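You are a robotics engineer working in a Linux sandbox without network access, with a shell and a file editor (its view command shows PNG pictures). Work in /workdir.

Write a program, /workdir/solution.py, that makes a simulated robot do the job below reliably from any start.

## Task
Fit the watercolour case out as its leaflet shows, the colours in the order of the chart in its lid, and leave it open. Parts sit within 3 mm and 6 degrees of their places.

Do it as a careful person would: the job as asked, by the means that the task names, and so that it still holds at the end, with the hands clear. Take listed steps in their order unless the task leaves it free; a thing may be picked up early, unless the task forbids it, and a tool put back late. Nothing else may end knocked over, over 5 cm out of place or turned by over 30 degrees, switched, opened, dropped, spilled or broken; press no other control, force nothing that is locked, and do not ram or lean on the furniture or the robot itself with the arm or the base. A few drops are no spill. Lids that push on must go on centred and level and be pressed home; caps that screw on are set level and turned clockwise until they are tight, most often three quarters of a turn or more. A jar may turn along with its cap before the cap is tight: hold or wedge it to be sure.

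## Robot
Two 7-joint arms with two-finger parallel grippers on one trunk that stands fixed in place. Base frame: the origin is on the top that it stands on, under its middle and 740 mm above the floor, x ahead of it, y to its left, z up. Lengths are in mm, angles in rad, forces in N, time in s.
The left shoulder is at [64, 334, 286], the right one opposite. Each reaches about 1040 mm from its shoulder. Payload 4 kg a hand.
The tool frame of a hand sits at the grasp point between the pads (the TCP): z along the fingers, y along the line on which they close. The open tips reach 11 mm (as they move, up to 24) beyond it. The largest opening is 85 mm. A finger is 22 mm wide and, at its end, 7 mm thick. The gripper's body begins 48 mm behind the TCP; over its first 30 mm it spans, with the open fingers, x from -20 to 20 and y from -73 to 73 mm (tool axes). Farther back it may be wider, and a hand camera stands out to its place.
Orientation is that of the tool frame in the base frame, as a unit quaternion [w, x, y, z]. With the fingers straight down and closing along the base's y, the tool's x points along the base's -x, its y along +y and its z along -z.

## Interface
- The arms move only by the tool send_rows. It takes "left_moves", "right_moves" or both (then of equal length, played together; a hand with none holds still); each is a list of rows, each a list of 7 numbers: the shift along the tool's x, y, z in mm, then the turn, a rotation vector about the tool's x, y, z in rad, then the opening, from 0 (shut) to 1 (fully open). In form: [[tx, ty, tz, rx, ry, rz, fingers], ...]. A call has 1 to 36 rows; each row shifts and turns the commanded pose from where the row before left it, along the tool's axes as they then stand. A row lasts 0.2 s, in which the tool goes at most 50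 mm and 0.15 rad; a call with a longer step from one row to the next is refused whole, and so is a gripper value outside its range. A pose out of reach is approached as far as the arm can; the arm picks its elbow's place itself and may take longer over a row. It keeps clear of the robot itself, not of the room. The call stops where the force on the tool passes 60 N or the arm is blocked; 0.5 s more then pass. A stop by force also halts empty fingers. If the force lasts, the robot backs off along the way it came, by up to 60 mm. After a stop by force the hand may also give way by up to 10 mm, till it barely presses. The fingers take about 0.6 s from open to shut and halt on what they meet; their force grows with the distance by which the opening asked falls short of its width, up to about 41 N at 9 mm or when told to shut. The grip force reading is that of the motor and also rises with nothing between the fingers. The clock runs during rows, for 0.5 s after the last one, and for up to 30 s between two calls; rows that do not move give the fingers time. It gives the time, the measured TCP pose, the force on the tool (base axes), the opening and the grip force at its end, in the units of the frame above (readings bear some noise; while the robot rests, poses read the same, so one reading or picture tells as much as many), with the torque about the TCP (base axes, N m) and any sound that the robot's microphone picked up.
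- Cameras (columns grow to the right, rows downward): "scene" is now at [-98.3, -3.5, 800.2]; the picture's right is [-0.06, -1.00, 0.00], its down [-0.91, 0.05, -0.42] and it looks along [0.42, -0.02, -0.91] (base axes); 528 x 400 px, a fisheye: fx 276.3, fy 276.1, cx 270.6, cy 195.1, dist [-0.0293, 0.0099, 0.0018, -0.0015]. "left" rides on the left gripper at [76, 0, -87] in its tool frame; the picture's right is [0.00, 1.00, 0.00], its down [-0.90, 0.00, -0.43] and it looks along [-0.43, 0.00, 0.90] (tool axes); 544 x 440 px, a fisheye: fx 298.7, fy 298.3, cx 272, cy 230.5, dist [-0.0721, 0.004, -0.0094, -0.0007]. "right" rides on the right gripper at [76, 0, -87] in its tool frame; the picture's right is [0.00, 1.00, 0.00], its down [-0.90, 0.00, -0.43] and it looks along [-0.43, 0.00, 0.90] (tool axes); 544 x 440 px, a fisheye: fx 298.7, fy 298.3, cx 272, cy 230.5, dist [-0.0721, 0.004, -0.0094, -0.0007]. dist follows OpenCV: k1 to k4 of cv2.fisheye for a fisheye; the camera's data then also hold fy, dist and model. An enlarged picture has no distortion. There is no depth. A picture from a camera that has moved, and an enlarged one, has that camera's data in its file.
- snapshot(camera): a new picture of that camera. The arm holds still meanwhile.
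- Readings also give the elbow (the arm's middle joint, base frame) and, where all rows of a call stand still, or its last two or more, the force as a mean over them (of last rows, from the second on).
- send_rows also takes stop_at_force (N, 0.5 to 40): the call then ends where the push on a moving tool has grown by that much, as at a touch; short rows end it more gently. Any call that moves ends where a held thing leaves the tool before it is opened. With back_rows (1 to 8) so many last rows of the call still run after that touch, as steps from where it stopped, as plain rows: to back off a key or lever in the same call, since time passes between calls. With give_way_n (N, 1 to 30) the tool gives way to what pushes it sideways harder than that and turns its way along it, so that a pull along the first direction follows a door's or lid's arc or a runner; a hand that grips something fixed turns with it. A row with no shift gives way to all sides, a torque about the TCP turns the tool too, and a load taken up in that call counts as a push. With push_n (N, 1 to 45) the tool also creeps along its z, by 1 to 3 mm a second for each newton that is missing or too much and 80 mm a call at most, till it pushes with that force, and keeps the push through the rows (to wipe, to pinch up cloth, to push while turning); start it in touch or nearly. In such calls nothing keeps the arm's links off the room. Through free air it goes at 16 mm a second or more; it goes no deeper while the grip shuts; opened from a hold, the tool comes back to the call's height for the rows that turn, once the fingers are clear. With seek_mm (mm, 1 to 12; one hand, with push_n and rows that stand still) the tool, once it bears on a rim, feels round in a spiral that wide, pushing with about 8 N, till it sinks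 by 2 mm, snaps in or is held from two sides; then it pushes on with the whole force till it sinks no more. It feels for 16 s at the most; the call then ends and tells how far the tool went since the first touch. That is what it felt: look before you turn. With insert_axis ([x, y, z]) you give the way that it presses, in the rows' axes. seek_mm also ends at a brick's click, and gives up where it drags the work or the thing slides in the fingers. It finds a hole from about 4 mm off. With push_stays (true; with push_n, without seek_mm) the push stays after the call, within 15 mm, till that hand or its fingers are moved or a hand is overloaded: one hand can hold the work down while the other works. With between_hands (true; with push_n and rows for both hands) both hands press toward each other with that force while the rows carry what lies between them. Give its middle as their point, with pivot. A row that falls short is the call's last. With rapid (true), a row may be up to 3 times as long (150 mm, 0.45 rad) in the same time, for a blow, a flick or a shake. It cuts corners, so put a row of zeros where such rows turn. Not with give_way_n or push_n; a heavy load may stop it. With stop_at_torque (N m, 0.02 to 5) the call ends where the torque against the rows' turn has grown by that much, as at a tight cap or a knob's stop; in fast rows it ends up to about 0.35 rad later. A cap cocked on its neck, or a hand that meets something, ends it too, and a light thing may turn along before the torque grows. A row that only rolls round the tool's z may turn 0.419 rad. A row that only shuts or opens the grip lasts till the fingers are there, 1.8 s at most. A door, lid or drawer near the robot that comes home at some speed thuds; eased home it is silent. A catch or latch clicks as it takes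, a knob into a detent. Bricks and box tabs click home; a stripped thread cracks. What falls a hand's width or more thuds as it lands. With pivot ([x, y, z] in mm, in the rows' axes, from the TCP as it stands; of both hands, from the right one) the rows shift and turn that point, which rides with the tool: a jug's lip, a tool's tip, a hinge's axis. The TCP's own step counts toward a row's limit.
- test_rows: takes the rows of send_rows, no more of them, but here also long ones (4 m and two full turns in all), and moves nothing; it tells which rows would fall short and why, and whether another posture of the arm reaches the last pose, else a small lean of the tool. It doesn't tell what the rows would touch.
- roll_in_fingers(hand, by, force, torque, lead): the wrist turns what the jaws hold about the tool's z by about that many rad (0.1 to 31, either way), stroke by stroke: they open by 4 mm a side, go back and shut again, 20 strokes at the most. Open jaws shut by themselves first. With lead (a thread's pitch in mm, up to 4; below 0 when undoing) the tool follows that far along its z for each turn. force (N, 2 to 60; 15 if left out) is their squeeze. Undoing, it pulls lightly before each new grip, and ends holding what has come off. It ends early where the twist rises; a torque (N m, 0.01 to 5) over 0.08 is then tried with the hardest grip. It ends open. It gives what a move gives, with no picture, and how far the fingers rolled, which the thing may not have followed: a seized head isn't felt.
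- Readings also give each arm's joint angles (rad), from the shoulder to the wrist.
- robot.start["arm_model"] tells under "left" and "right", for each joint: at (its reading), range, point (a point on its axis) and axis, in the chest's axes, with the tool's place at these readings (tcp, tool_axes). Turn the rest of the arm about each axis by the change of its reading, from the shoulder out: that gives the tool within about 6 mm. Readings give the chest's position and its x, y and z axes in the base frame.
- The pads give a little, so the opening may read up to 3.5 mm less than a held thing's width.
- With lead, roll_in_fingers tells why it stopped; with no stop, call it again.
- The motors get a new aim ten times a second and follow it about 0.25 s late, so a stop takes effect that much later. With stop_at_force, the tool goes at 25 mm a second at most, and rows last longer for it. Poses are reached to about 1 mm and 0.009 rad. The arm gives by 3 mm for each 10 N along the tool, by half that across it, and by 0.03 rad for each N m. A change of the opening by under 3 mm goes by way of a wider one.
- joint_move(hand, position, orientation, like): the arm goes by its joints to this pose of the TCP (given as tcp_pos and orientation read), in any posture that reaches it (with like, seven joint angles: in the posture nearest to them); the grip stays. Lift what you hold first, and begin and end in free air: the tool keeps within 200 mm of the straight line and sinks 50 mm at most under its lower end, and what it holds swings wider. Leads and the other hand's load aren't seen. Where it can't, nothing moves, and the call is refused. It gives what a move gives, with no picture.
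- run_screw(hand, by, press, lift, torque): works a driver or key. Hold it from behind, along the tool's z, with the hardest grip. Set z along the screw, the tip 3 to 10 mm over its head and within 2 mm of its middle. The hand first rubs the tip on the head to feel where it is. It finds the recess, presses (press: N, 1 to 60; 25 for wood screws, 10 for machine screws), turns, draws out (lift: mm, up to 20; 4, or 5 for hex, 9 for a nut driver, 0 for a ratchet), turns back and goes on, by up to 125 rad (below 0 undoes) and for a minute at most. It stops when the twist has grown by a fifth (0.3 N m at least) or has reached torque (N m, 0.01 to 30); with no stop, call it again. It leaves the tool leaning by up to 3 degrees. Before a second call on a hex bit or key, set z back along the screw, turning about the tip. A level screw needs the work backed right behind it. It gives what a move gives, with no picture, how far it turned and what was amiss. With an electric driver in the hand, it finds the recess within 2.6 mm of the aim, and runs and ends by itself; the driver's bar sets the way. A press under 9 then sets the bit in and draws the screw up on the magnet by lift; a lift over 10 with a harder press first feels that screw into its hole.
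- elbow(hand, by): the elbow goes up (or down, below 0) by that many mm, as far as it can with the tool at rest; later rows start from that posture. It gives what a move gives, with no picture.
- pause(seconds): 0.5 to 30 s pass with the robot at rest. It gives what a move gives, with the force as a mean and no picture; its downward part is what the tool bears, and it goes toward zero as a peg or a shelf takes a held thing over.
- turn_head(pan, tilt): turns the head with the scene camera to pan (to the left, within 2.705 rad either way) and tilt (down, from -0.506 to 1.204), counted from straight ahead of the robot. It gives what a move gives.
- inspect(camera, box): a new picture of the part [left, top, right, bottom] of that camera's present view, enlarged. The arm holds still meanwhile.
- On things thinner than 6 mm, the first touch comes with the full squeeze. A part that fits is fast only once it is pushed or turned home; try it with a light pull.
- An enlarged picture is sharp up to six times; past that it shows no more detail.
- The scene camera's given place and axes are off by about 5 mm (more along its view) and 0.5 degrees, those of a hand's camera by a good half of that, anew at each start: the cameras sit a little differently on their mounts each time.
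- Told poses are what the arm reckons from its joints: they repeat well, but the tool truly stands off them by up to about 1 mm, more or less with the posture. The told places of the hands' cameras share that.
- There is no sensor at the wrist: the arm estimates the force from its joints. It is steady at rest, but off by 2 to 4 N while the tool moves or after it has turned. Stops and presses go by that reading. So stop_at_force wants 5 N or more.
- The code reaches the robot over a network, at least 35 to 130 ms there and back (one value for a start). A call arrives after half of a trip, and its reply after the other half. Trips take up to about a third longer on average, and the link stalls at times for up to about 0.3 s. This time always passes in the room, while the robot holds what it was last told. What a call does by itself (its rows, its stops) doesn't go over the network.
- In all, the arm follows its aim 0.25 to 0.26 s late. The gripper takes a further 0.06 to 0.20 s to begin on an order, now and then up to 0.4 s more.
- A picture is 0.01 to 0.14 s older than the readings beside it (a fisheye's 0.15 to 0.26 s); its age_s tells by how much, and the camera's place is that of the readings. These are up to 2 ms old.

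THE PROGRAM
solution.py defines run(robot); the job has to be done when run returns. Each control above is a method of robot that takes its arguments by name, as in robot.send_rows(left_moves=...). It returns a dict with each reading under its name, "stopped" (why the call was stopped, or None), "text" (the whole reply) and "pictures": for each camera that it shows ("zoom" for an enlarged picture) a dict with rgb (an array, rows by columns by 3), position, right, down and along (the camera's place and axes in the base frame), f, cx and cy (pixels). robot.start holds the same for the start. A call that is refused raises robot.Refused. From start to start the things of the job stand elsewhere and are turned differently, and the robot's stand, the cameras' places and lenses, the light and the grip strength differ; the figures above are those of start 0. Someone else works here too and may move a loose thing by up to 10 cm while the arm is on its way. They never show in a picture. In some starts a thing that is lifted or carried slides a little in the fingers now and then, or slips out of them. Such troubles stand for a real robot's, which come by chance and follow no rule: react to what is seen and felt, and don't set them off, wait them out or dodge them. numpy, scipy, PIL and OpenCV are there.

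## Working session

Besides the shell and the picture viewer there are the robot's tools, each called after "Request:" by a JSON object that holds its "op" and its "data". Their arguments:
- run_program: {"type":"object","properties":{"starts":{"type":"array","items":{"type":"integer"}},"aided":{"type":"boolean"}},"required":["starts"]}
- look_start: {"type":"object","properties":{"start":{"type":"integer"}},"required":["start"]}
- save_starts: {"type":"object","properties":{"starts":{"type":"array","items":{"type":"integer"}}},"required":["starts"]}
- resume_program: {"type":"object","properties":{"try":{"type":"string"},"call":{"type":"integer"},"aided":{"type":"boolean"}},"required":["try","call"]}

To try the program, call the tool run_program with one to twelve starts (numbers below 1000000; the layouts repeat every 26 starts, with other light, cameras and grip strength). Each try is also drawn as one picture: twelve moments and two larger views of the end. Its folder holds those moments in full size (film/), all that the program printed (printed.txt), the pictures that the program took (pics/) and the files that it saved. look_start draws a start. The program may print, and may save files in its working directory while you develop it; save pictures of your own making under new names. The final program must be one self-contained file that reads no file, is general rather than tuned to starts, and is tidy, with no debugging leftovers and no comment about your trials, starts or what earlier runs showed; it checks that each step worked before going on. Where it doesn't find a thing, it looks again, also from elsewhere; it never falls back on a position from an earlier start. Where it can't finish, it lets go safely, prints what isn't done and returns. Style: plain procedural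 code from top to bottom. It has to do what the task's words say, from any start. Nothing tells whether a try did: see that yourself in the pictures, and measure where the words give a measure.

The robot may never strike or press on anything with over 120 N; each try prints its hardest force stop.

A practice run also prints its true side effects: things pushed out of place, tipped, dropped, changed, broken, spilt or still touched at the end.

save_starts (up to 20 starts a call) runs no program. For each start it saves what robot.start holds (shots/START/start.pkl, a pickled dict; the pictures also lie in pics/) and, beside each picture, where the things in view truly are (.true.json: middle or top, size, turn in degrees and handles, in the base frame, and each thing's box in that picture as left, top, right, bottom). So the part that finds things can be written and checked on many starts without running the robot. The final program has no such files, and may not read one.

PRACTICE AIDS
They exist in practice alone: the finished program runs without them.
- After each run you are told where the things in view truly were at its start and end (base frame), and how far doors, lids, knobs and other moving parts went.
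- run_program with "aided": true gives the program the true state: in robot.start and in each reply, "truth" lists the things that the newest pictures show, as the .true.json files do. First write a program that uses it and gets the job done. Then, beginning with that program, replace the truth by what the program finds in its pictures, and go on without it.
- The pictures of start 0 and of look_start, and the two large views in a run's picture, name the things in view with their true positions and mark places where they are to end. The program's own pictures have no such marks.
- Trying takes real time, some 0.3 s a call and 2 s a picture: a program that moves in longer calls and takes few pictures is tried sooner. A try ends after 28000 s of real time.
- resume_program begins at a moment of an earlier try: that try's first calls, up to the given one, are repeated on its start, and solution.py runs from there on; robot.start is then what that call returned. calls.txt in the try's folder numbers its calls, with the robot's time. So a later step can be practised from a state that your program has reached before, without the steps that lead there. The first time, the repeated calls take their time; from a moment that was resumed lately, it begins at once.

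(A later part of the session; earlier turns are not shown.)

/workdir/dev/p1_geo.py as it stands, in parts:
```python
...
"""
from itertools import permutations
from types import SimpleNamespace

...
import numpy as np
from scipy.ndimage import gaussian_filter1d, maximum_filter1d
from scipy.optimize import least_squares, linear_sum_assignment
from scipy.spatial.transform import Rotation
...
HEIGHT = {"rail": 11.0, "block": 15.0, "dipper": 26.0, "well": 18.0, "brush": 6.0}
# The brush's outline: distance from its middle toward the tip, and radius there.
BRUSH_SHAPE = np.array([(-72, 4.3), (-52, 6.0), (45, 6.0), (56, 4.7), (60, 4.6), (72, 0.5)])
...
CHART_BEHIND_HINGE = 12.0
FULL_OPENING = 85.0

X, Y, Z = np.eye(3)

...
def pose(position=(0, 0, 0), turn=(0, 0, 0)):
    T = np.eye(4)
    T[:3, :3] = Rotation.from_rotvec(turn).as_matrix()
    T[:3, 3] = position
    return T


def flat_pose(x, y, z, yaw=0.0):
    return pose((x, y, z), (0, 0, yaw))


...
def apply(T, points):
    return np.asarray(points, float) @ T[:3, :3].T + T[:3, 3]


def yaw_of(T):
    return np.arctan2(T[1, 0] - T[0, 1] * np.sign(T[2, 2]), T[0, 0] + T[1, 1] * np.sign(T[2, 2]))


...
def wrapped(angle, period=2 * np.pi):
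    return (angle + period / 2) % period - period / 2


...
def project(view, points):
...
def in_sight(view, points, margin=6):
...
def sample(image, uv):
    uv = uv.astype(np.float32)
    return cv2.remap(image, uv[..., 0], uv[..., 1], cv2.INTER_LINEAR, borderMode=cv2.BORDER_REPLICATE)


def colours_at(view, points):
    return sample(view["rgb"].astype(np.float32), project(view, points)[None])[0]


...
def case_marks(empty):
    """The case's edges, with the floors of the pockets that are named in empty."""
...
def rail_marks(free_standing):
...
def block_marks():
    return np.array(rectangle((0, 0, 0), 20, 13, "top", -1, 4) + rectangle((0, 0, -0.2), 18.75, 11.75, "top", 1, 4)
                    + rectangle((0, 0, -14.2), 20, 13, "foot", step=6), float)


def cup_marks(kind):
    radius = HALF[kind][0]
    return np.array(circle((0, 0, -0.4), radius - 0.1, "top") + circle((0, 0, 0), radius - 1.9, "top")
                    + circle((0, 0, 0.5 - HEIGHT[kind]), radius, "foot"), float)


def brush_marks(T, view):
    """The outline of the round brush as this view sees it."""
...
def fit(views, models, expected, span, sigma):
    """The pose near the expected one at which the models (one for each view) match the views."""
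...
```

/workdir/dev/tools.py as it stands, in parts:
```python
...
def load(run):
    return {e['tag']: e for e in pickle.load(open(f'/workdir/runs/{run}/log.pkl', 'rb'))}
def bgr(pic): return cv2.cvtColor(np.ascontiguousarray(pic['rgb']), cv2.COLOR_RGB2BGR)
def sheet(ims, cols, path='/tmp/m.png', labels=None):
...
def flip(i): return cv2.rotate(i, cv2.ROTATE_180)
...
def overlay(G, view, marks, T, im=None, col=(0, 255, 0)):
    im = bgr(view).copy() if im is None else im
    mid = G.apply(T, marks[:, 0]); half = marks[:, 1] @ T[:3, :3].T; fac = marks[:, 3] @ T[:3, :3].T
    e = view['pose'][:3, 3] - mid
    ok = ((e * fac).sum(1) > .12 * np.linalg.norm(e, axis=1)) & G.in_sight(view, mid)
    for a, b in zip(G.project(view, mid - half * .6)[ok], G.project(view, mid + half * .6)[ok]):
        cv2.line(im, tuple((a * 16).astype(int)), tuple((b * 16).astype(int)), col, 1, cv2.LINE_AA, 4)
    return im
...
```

```bash
cd /workdir && cat dev/p3_arm.py dev/tail_survey.py dev/tools.py
```

```text
# ---------------------------------------------------------------- the arm
def read_pose(reading, hand="right"):
    w, x, y, z = reading[hand + "_orientation"]
    return pose(reading[hand + "_tcp_pos"], Rotation.from_quat([x, y, z, w]).as_rotvec())


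def tool_pose(arm):
    return read_pose(arm.reading)


def width_of(arm):
    return arm.reading["right_width"]


def hand_pose(position, yaw=0.0, lean=0.0):
    """Fingers down, the camera on the side that yaw points to, the wrist leaning that way too."""
    return flat_pose(*position, yaw) @ FINGERS_DOWN @ pose(turn=(0, -lean, 0))


def rows_between(A, B, opening, pace):
    shift, turn = B[:3, 3] - A[:3, 3], six(between(A, B))[3:]
    count = int(max(1, np.ceil(np.linalg.norm(shift) / pace), np.ceil(np.linalg.norm(turn) / 0.14)))
    axes = [(A @ pose(turn=turn * i / count))[:3, :3] for i in range(count)]
    return [[float(v) for v in (*(R.T @ shift / count), *(turn / count), opening)] for R in axes]


def move(arm, goals, width=None, pace=40.0, rest=1, **options):
    """Takes the tool through these poses. Gives why it stopped short, or None."""
    if width is not None:
        arm.opening = float(np.clip(width / FULL_OPENING, 0, 1))
    rows = []
    for goal in goals:
        rows += rows_between(arm.aim, goal, arm.opening, pace)
        arm.aim = goal
    rows += [[0, 0, 0, 0, 0, 0, arm.opening]] * rest
    stopped = None
    while rows and not stopped:
        arm.reading = arm.robot.send_rows(right_moves=rows[:36], **options)
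        rows, stopped = rows[36:], arm.reading["stopped"]
    lag = six(between(arm.aim, tool_pose(arm)))
    if stopped or np.linalg.norm(lag[:3]) > 2.5 or np.linalg.norm(lag[3:]) > 0.03:
        arm.aim = tool_pose(arm)
    return stopped


def settle(arm, goal, tries=6):
    """Nudges the tool, whose joints stick a little, until it reads as being at the goal."""
    for _ in range(tries):
        error = six(between(tool_pose(arm), goal))
        error[3:5] = 0
        if np.abs(error[:2]).max() < 0.3 and abs(error[5]) < arm.roll_tolerance:
            break
        error[2] *= abs(error[2]) > 0.6
        error[5] *= abs(error[5]) >= arm.roll_tolerance
        if move(arm, [arm.aim @ pose(0.8 * error[:3], 0.8 * error[3:])], rest=0):
            break


def as_view(arm, picture):
    tool = tool_pose(arm)
    return {**picture, "pose": tool @ arm.mount, "tool": tool, "hidden": hand_boxes(tool, width_of(arm))}


def wide_view(arm):
    return as_view(arm, arm.robot.snapshot(camera="right")["pictures"]["right"])


def close_view(arm, points):
    """An enlarged picture that takes in these points."""
    lens = as_view(arm, arm.robot.start["pictures"]["right"])
    rows, columns = lens["rgb"].shape[:2]
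    uv = project(lens, points)
    middle = (uv.min(0) + uv.max(0)) / 2
    half = np.clip(np.ptp(uv, axis=0).max() / 2, 46, 150)
    middle = np.clip(middle, half, np.array([columns, rows]) - half)
    box = [int(v) for v in (*(middle - half), *(middle + half))]
    return as_view(arm, arm.robot.inspect(camera="right", box=box)["pictures"]["zoom"])


def around(T, half_x, half_y):
    return apply(T, [(half_x, 0, 0), (-half_x, 0, 0), (0, half_y, 0), (0, -half_y, 0)])


def clear_left_hand(robot):
    here = read_pose(robot.start, "left")
    above = shifted(here, Z * max(0.0, 330 - here[2, 3]))
    aside = shifted(above, [450 - here[0, 3], max(0.0, 300 - here[1, 3]), 0])
    robot.send_rows(left_moves=(rows_between(here, above, 1.0, 40) + rows_between(above, aside, 1.0, 40))[:36])


def face_the_robot(arm, goal):
    """Brings the hand to the goal, rolling the wrist through the middle of its range."""
    here = tool_pose(arm)
    position = np.array([*here[:2, 3], max(here[2, 3], 300.0)])
    yaw = np.arctan2(here[1, 0], here[0, 0])
    yaw = yaw - 2 * np.pi * np.round((yaw - arm.reading["right_joint angles"][6]) / (2 * np.pi))
    halfway = hand_pose((position + [*goal[:2, 3], position[2]]) / 2, yaw / 2)
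    move(arm, [hand_pose(position, yaw), halfway, goal], width=FULL_OPENING)


def calibrate_camera(arm):
    """Finds how the camera truly sits, from the finger pads in its picture."""
    tool, width = tool_pose(arm), width_of(arm)
    view = close_view(arm, apply(tool, [(0, y, z) for y in (-58, 58) for z in (-30, 15)]))
    view = {**view, "pose": NOMINAL_MOUNT, "hidden": []}
    T, share = fit([view], [finger_marks(width)], np.eye(4), (9, 9, 9, 0, 0, 0), (4, 4, 4, 0.005, 0.005, 0.005))
    if share > 0.6:
        arm.mount = np.linalg.inv(T) @ NOMINAL_MOUNT
    return share > 0.6

import pickle
def run(robot):
    arm = SimpleNamespace(robot=robot, reading=robot.start, aim=read_pose(robot.start), opening=1.0, mount=NOMINAL_MOUNT, roll_tolerance=0.004)
    log = {}
    clear_left_hand(robot)
    face_the_robot(arm, hand_pose((410, -330, 260), 0, 0.55))
    print(calibrate_camera(arm), six(NOMINAL_MOUNT @ np.linalg.inv(arm.mount)).round(3), arm.reading['right_joint angles'])
    log['chart'] = wide_view(arm)
    for i, y in enumerate((-490, -305, -120)):
        move(arm, [hand_pose((330, y, 240))])
        log[f'top{i}'] = close_view(arm, around(flat_pose(350, y, 22), 175, 150))
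    print(calibrate_camera(arm), six(NOMINAL_MOUNT @ np.linalg.inv(arm.mount)).round(3))
    pickle.dump(log, open('log.pkl', 'wb'))
import sys, pickle, numpy as np, cv2
sys.path.insert(0, '/workdir/dev')
from base import project
def load(run):
    return {e['tag']: e for e in pickle.load(open(f'/workdir/runs/{run}/log.pkl', 'rb'))}
def bgr(pic): return cv2.cvtColor(np.ascontiguousarray(pic['rgb']), cv2.COLOR_RGB2BGR)
def sheet(ims, cols, path='/tmp/m.png', labels=None):
    h = max(i.shape[0] for i in ims); w = max(i.shape[1] for i in ims)
    rows = -(-len(ims) // cols)
    out = np.zeros((rows * h, cols * w, 3), np.uint8)
    for k, i in enumerate(ims):
        if i.ndim == 2: i = cv2.cvtColor(i, cv2.COLOR_GRAY2BGR)
        out[k // cols * h:k // cols * h + i.shape[0], k % cols * w:k % cols * w + i.shape[1]] = i
        if labels: cv2.putText(out, str(labels[k]), (k % cols * w + 5, k // cols * h + 18), 0, 0.6, (0, 255, 255), 2)
    cv2.imwrite(path, out)
def flip(i): return cv2.rotate(i, cv2.ROTATE_180)
from scipy.spatial.transform import Rotation as Rot
def corrected(pic, c):
    C = np.stack([pic['right'], pic['down'], pic['along']], 1)
    q = dict(pic); q['position'] = pic['position'] + C @ c[:3]
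    C = C @ Rot.from_rotvec(c[3:]).as_matrix()
    q['right'], q['down'], q['along'] = C.T
    return q
def rays(pic, uv):
    uv = np.atleast_2d(uv).astype(float)
    x = (uv[:, 0] - pic['cx']) / pic['f']; y = (uv[:, 1] - pic['cy']) / pic.get('fy', pic['f'])
    if 'dist' in pic:
        td = np.hypot(x, y) + 1e-9; th = td.copy(); k = pic['dist']
        for _ in range(12): th = td / (1 + k[0]*th**2 + k[1]*th**4 + k[2]*th**6 + k[3]*th**8)
        d = np.stack([x / td * np.sin(th), y / td * np.sin(th), np.cos(th)], 1)
    else:
        d = np.stack([x, y, np.ones_like(x)], 1); d /= np.linalg.norm(d, axis=1)[:, None]
    return d @ np.stack([pic['right'], pic['down'], pic['along']])
def on_plane(pic, uv, z):
    d = rays(pic, uv); return pic['position'] + d * ((z - pic['position'][2]) / d[:, 2])[:, None]
def ortho(pic, x0, x1, y0, y1, z, res):
    xs = np.arange(x0, x1, res); ys = np.arange(y0, y1, res)
    X, Y = np.meshgrid(xs, ys, indexing='ij')
    uv = project(pic, np.stack([X.ravel(), Y.ravel(), np.full(X.size, z)], 1)).reshape(*X.shape, 2).astype(np.float32)
    return cv2.remap(bgr(pic), uv[..., 0], uv[..., 1], cv2.INTER_LINEAR)
def triangulate(pics, uvs):
    A = np.zeros((3, 3)); b = np.zeros(3)
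    for p, uv in zip(pics, uvs):
        d = rays(p, uv)[0]; M = np.eye(3) - np.outer(d, d); A += M; b += M @ p['position']
    return np.linalg.solve(A, b)
def overlay(G, view, marks, T, im=None, col=(0, 255, 0)):
    im = bgr(view).copy() if im is None else im
    mid = G.apply(T, marks[:, 0]); half = marks[:, 1] @ T[:3, :3].T; fac = marks[:, 3] @ T[:3, :3].T
    e = view['pose'][:3, 3] - mid
    ok = ((e * fac).sum(1) > .12 * np.linalg.norm(e, axis=1)) & G.in_sight(view, mid)
    for a, b in zip(G.project(view, mid - half * .6)[ok], G.project(view, mid + half * .6)[ok]):
        cv2.line(im, tuple((a * 16).astype(int)), tuple((b * 16).astype(int)), col, 1, cv2.LINE_AA, 4)
    return im
np.set_printoptions(suppress=True, linewidth=200, precision=3)
```

```bash
cd /workdir && cat > /tmp/a.py <<'E'
import sys; sys.path.insert(0,'/workdir/dev')
from tools import *
ims=[]
for s in (4,5,10,24):
    L=pickle.load(open(f'/workdir/runs/011_start{s}/log.pkl','rb'))
    print(s, {k:(v['rgb'].shape, round(v['f'])) for k,v in L.items()})
    ims.append(cv2.resize(flip(bgr(L['chart'])),(544,440)))
    for i in range(3): ims.append(cv2.resize(flip(bgr(L[f'top{i}'])),(440,440),interpolation=cv2.INTER_AREA))
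sheet(ims,4)
E
python3 /tmp/a.py; cat runs/011_start4/printed.txt | head -20; ls runs/011_start4 runs/011_start4/pics
```

```text
4 {'chart': ((440, 544, 3), 299), 'top0': ((544, 544, 3), 329), 'top1': ((544, 544, 3), 329), 'top2': ((544, 544, 3), 329)}
5 {'chart': ((440, 544, 3), 299), 'top0': ((544, 544, 3), 341), 'top1': ((544, 544, 3), 341), 'top2': ((544, 544, 3), 343)}
10 {'chart': ((440, 544, 3), 299), 'top0': ((544, 544, 3), 339), 'top1': ((544, 544, 3), 338), 'top2': ((544, 544, 3), 336)}
24 {'chart': ((440, 544, 3), 299), 'top0': ((544, 544, 3), 334), 'top1': ((544, 544, 3), 332), 'top2': ((544, 544, 3), 332)}
True [-2.942e+00  1.596e+00 -3.171e+00 -1.000e-03 -1.000e-03  0.000e+00] [0.079, 0.553, 0.133, 1.415, -0.038, 1.728, 0.063]
True [-2.949e+00  1.568e+00 -3.136e+00 -1.000e-03 -2.000e-03 -0.000e+00]
runs/011_start4:
calls.txt
film
film.png
log.pkl
pics
printed.txt
solution.py

runs/011_start4/pics:
000_left.json
000_left.png
000_right.json
000_right.png
000_scene.json
000_scene.png
004_zoom.json
004_zoom.png
005_right.json
005_right.png
007_zoom.json
007_zoom.png
009_zoom.json
009_zoom.png
012_zoom.json
012_zoom.png
013_zoom.json
013_zoom.png
```

View /tmp/m.png

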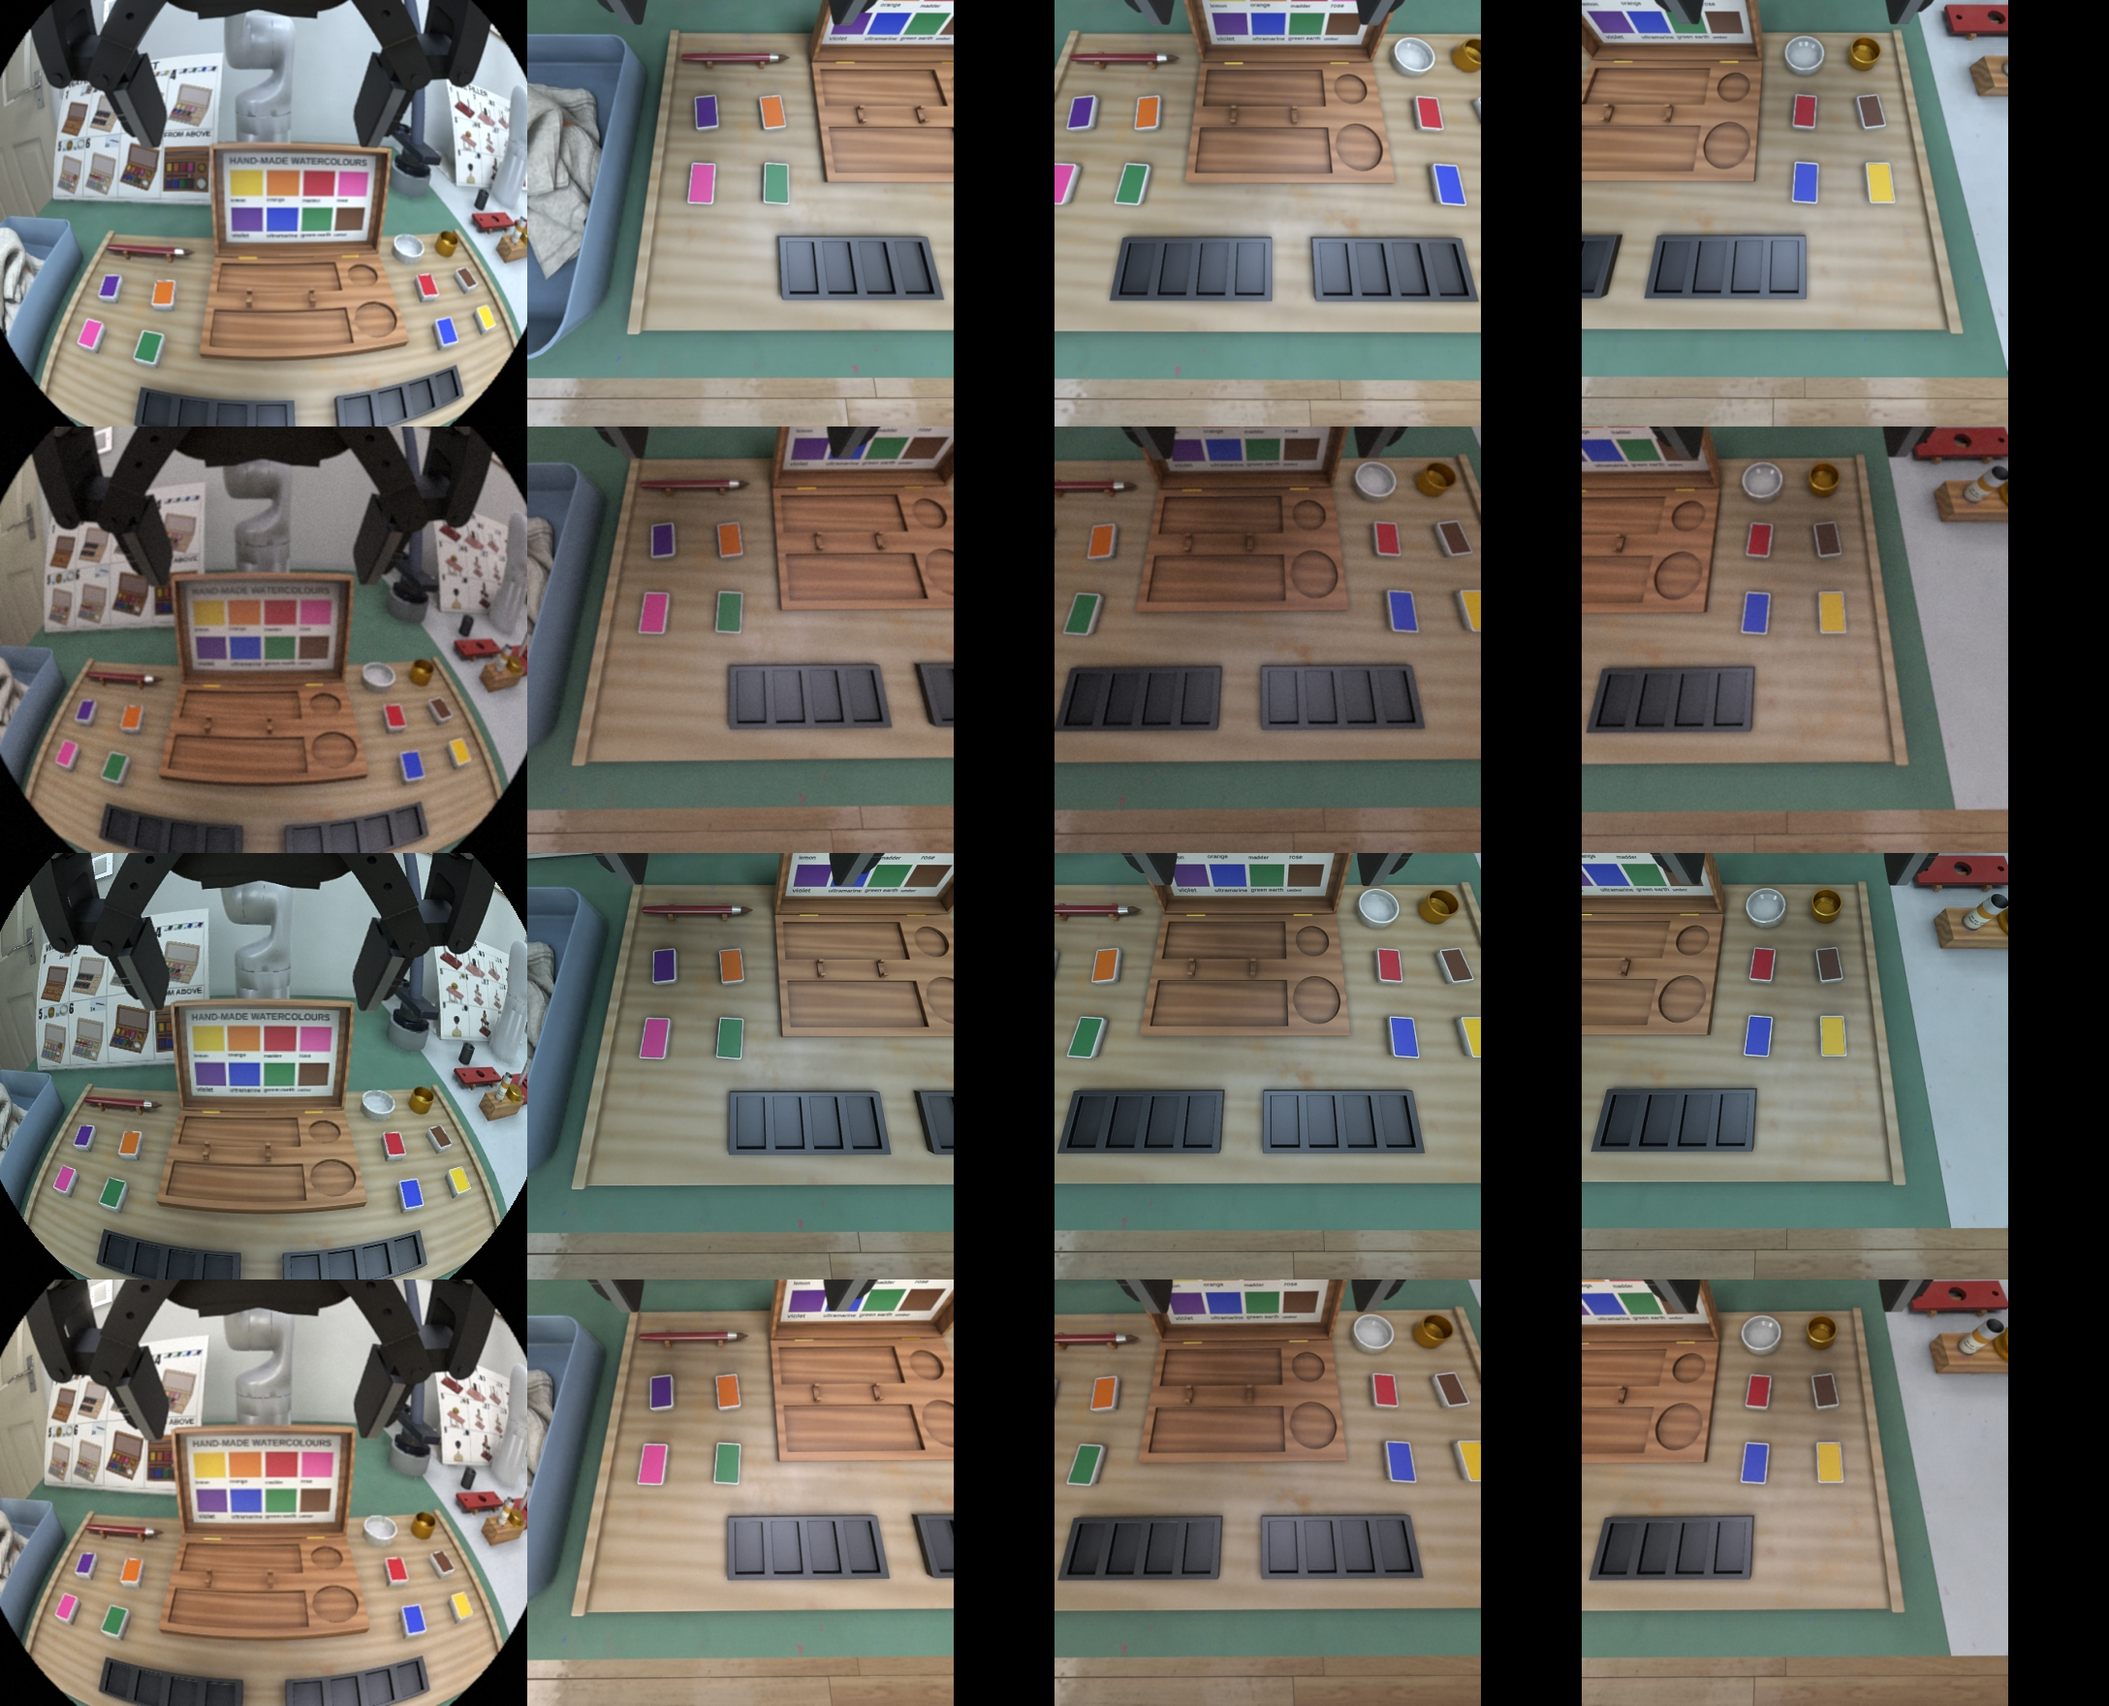

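```bash
cd /workdir/dev && cat > p2_find.py <<'E'


# ---------------------------------------------------------------- finding things from above
def marks_of(kind, T, view):
    if kind == "case":
        return case_marks([0, 1, "dipper", "well"])
    if kind == "rail":
        return rail_marks(True)
    if kind == "block":
        return block_marks()
    return brush_marks(T, view) if kind == "brush" else cup_marks(kind)


def edge_map(view):
    """The view as a plan in cells of 2 mm: for twelve directions, how plain an edge faces that way."""
    eye, axis = view["pose"][:3, 3], view["pose"][:3, 2]
    middle = eye + axis * (PLAN_HEIGHT - eye[2]) / axis[2]
    steps = np.arange(-260.0, 260.0)
    grid = middle + steps[:, None, None] * X + steps[None, :, None] * Y
    plan = np.sqrt(sample(view["rgb"].astype(np.float32), project(view, grid.reshape(-1, 3)).reshape(520, 520, 2)) + 8)
    seen = in_sight(view, grid[::2, ::2].reshape(-1, 3)).reshape(260, 260)
    gx, gy = (gaussian_filter(plan, (1.1, 1.1, 0), order) for order in ((1, 0, 0), (0, 1, 0)))
    xx, xy, yy = (gx * gx).mean(2), (gx * gy).mean(2), (gy * gy).mean(2)
    across = [np.sqrt(np.abs(xx * c * c + 2 * xy * c * s + yy * s * s))
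              for c, s in ((np.cos(a), np.sin(a)) for a in np.arange(12) * np.pi / 12)]
    plain = [np.maximum(across[i] - across[i - 6], 0) for i in range(12)]
    cells = [maximum_filter(p / (p + 0.2), 3)[::2, ::2] * seen for p in plain]
    return SimpleNamespace(cells=np.array(cells, np.float32), corner=grid[0, 0, :2], eye=eye)


def outline_matches(plan, kind, height, count):
    """The poses at this height at which the kind's outline lies best on the plan's edges."""
    marks = marks_of(kind, np.eye(4), {"pose": pose((0, 0, 1000))})
    marks = marks[(marks[:, 3, 2] > 0.5)]
    marks = marks[::max(1, len(marks) // 70)]
    scale = (plan.eye[2] - PLAN_HEIGHT) / (plan.eye[2] - height)
    lever = np.linalg.norm(marks[:, 0], axis=1).max()
    pad, size = int(lever * scale / 2) + 2, plan.cells.shape[1]
    cells = np.pad(plan.cells, ((0, 0), (pad, pad), (pad, pad)))
    best, best_yaw = np.zeros((2, size, size), np.float32)
    for yaw in np.arange(0, max(SYMMETRY[kind], 1e-3), 3.0 / lever):
        turn = flat_pose(0, 0, 0, yaw)
        offsets = np.rint(apply(turn, marks[:, 0])[:, :2] * scale / 2).astype(int) + pad
        facing = np.rint((np.arctan2(marks[:, 1, 1], marks[:, 1, 0]) + yaw) * 12 / np.pi + 6).astype(int) % 12
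        score = np.zeros((size, size), np.float32)
        for (i, j), k in zip(offsets, facing):
            score += cells[k, i:i + size, j:j + size]
        best_yaw[score > best] = yaw
        best = np.maximum(best, score)
    peaks = np.argwhere((best == maximum_filter(best, 11)) & (best > 0.3 * len(marks)))
    peaks = sorted(peaks, key=lambda p: -best[tuple(p)])[:count]
    places = [plan.eye[:2] + (plan.corner + 2 * p - plan.eye[:2]) / scale for p in peaks]
    return [(flat_pose(*xy, height, wrapped(best_yaw[tuple(p)])), best[tuple(p)] / len(marks)) for xy, p in zip(places, peaks)]


def colour_of(view, kind, T):
    """The thing's colour, and how much it varies."""
    half_x, half_y = {"block": (14, 8), "rail": (18, 66), "brush": (2.5, 40)}.get(kind, (12, 12))
    points = apply(T, [(x * half_x, y * half_y, 0) for x in np.linspace(-1, 1, 7) for y in np.linspace(-1, 1, 7)])
    colours = colours_at(view, points[in_sight(view, points) | ~in_sight(view, points).any()])
    colour = np.median(colours, axis=0)
    return colour, np.linalg.norm(colours - colour, axis=1).mean() / (np.linalg.norm(colour) + 30)
E
cat > /tmp/ed.py <<'E'
import re
p='/workdir/dev/p1_geo.py'; s=open(p).read()
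s=s.replace("from itertools import permutations\n","")
s=s.replace("from scipy.ndimage import gaussian_filter1d, maximum_filter1d","from scipy.ndimage import gaussian_filter, gaussian_filter1d, maximum_filter, maximum_filter1d")
s=s.replace("from scipy.optimize import least_squares, linear_sum_assignment","from scipy.optimize import linear_sum_assignment")
s=s.replace("# The brush's outline:","# The turn after which a thing looks the same again; zero for the round ones.\nSYMMETRY = {\"case\": 2 * np.pi, \"rail\": np.pi, \"block\": np.pi, \"dipper\": 0.0, \"well\": 0.0, \"brush\": 2 * np.pi}\n# The brush's outline:")
s=s.replace("FULL_OPENING = 85.0\n","FULL_OPENING = 85.0\nPLAN_HEIGHT = 23.0\n")
open(p,'w').write(s)
E
python3 /tmp/ed.py
cat > G.py <<'E'
import glob
for _f in sorted(glob.glob('/workdir/dev/p[0-9]_*.py')): exec(compile(open(_f).read(), _f, 'exec'))
E
cat > t_find.py <<'E'
import sys,time; sys.path.insert(0,'/workdir/dev')
from tools import *
import G
s=sys.argv[1]
L=pickle.load(open(f'/workdir/runs/011_start{s}/log.pkl','rb'))
ims=[]
for i in range(3):
    v=L[f'top{i}']; t=time.time(); plan=G.edge_map(v); print('map',round(time.time()-t,2))
    im=bgr(v).copy()
    for kind,h,n in (('case',22,2),('rail',20,3),('block',24,8),('dipper',35,3),('well',27,3),('brush',23,3)):
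        t=time.time(); M=G.outline_matches(plan,kind,h,n); t=time.time()-t
        for T,sc in M:
            T2,share=G.fit([v],[G.marks_of(kind,T,v)],T,(3,3,0,0,0,0.04 if kind!='block' else 0.1),(3,3,2,.005,.005,.1))
            c,var=G.colour_of(v,kind,T2)
            if share>0.3: print(i,kind,round(float(sc),2),round(share,2),T2[:3,3].round(1),round(np.degrees(G.yaw_of(T2)),1),c.round(),round(float(var),2),round(t,2))
            if share>0.5: overlay(G,v,G.marks_of(kind,T2,v),T2,im)
    ims.append(flip(im))
sheet(ims,3)
E
python3 t_find.py 5
```

```text
map 0.19
0 case 0.56 0.82 [ 317.3 -330.2   20.6] 0.2 [133.  93.  73.] 0.1 0.38
0 case 0.53 0.54 [ 317.9 -397.9   22.1] -179.9 [129.  91.  72.] 0.11 0.38
0 rail 0.72 0.82 [ 468.3 -424.1   17.5] -179.8 [84. 82. 91.] 0.18 0.15
0 rail 0.64 0.58 [ 467.9 -389.8   18.7] 0.3 [90. 88. 98.] 0.17 0.15
0 rail 0.57 0.6 [ 468.5 -459.9   17. ] -179.9 [ 94.  93. 102.] 0.21 0.15
0 block 0.79 0.49 [ 311.8 -581.2   23.6] 7.1 [54. 31. 76.] 0.03 0.02
0 block 0.77 0.49 [ 392.4 -499.6   26.1] 176.2 [ 67. 104.  79.] 0.03 0.02
0 block 0.77 0.45 [ 393.2 -580.5   25.3] 178.1 [166.  60. 112.] 0.02 0.02
0 block 0.75 0.46 [ 314.5 -500.5   26.7] 7.4 [146.  73.  36.] 0.02 0.02
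0 block 0.68 0.32 [ 463.8 -478.2   29.4] -0.0 [ 91.  90. 100.] 0.04 0.02
0 block 0.65 0.41 [ 463.7 -411.6   29. ] -179.9 [89. 88. 97.] 0.04 0.02
0 block 0.65 0.4 [ 464.  -376.2   27.3] 0.4 [80. 79. 86.] 0.04 0.02
0 block 0.65 0.46 [ 463.5 -446.5   30.3] 0.2 [ 96.  95. 107.] 0.04 0.02
0 dipper 0.67 0.47 [ 285.  -259.4   32.8] 0.0 [132.  92.  69.] 0.11 0.01
0 dipper 0.56 0.38 [ 314.3 -578.3   29.5] 0.0 [55. 32. 78.] 0.2 0.01
0 dipper 0.56 0.31 [ 463.8 -415.7   34.7] 0.0 [88. 87. 95.] 0.05 0.01
0 well 0.59 0.31 [ 462.8 -373.2   24.1] 0.0 [79. 78. 85.] 0.13 0.01
0 brush 0.7 0.43 [ 235.1 -545.6   22.6] -1.3 [79. 39. 40.] 0.11 0.15
0 brush 0.68 0.42 [ 439.7 -633.2   20.2] -90.1 [140. 119.  98.] 0.04 0.15
0 brush 0.68 0.43 [ 418.1 -633.4   19.7] -90.2 [140. 118.  98.] 0.04 0.15
map 0.15
1 case 0.63 0.81 [ 317.4 -330.5   21.5] 0.0 [78. 53. 39.] 0.09 0.37
1 case 0.49 0.59 [ 317.7 -388.2   22.1] -179.9 [86. 59. 43.] 0.08 0.37
1 rail 0.7 0.82 [ 468.4 -234.5   17.8] -179.9 [71. 70. 78.] 0.18 0.15
1 rail 0.68 0.72 [ 466.7 -424.5   23.2] 0.1 [45. 44. 48.] 0.19 0.15
1 rail 0.58 0.62 [ 468.3 -270.6   18.2] 180.0 [81. 80. 88.] 0.22 0.15
1 block 0.8 0.55 [ 392.7 -164.2   30.8] 176.2 [ 57.  63. 150.] 0.01 0.02
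1 block 0.79 0.57 [ 392.8 -499.6   27. ] 176.2 [44. 83. 54.] 0.02 0.02
1 block 0.79 0.49 [ 312.9 -163.1   27.9] 174.9 [139.  43.  51.] 0.02 0.02
1 block 0.78 0.47 [313.7 -81.   25.6] 7.1 [73. 49. 41.] 0.02 0.02
1 block 0.75 0.54 [ 314.6 -499.3   27. ] 6.3 [143.  70.  28.] 0.02 0.02
1 block 0.66 0.33 [ 463.6 -291.4   30.4] -0.1 [83. 82. 92.] 0.04 0.02
1 block 0.63 0.46 [ 463.6 -257.    30.4] -0.1 [78. 78. 86.] 0.04 0.02
1 block 0.62 0.39 [ 466.3 -442.2   19.1] -0.0 [38. 38. 41.] 0.04 0.02
1 dipper 0.73 0.59 [229.  -76.   28.5] 0.0 [61. 32.  3.] 0.25 0.01
1 dipper 0.66 0.4 [246.4 -99.2  38.5] -0.0 [89. 58. 12.] 0.09 0.01
1 dipper 0.65 0.43 [ 285.9 -252.9   34.7] 0.0 [95. 66. 51.] 0.07 0.01
1 well 0.72 0.56 [ 233.7 -161.7   25.8] 0.0 [145. 140. 143.] 0.06 0.01
1 well 0.65 0.6 [ 354.2 -252.2   30.4] -0.0 [115.  84.  69.] 0.05 0.01
1 well 0.57 0.34 [ 463.1 -183.5   24.3] 0.0 [63. 62. 68.] 0.13 0.01
1 brush 0.62 0.52 [ 212.2 -337.3   29.1] 1.1 [91. 82. 81.] 0.1 0.17
1 brush 0.6 0.62 [ 215.2 -307.4   33.3] -0.1 [100.  92.  91.] 0.07 0.17
1 brush 0.59 0.69 [ 246.1 -327.8   19.3] 0.3 [74. 50. 38.] 0.04 0.17
map 0.15
2 case 0.43 0.87 [ 317.5 -329.6   21.7] 0.1 [116.  79.  58.] 0.12 0.4
2 rail 0.71 0.79 [ 468.4 -235.7   18. ] 179.7 [61. 60. 66.] 0.21 0.15
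2 rail 0.55 0.73 [ 466.  -267.9   26.2] 0.1 [56. 56. 61.] 0.18 0.15
2 rail 0.55 0.59 [ 468.4 -199.2   18.4] 179.8 [74. 75. 81.] 0.35 0.15
2 block 0.8 0.49 [ 393.  -158.8   26.4] 176.0 [ 61.  68. 161.] 0.02 0.03
2 block 0.79 0.46 [ 311.9 -160.    25.3] 174.7 [126.  36.  43.] 0.03 0.03
2 block 0.78 0.46 [312.  -79.   25.7] 6.9 [65. 47. 42.] 0.03 0.03
2 block 0.75 0.49 [393.  -79.1  26.4] 179.8 [184. 147.  60.] 0.01 0.03
2 block 0.66 0.44 [ 465.9 -285.2   22. ] 0.0 [47. 47. 51.] 0.05 0.03
2 block 0.63 0.37 [ 463.9 -176.9   29.8] 0.1 [80. 80. 89.] 0.03 0.03
2 block 0.63 0.38 [ 465.8 -249.9   21.9] -0.5 [55. 54. 59.] 0.05 0.03
2 block 0.62 0.36 [ 464.3 -212.3   27.7] -0.3 [66. 64. 71.] 0.04 0.03
2 dipper 0.76 0.58 [227.8 -78.4  27.1] 0.0 [79. 51.  8.] 0.21 0.01
2 dipper 0.67 0.42 [ 285.8 -244.1   34.9] 0.0 [116.  78.  58.] 0.08 0.01
2 dipper 0.6 0.39 [ 242.6 -154.1   39.8] -0.0 [141. 136. 138.] 0.07 0.01
2 well 0.76 0.51 [ 235.8 -160.    28.4] -0.0 [142. 137. 139.] 0.05 0.01
2 well 0.68 0.4 [ 353.5 -244.4   29.5] -0.0 [129.  91.  71.] 0.05 0.01
2 well 0.61 0.32 [232.6 -81.8  24.2] 0.0 [100.  67.  16.] 0.18 0.01
2 brush 0.68 0.39 [405.5 -26.2  18.5] 90.1 [152. 129. 111.] 0.04 0.17
2 brush 0.67 0.48 [358.8 -25.3  17.8] 90.0 [142. 121. 103.] 0.04 0.17
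2 brush 0.67 0.44 [396.3 -26.3  19.4] -90.3 [150. 128. 108.] 0.04 0.17
```

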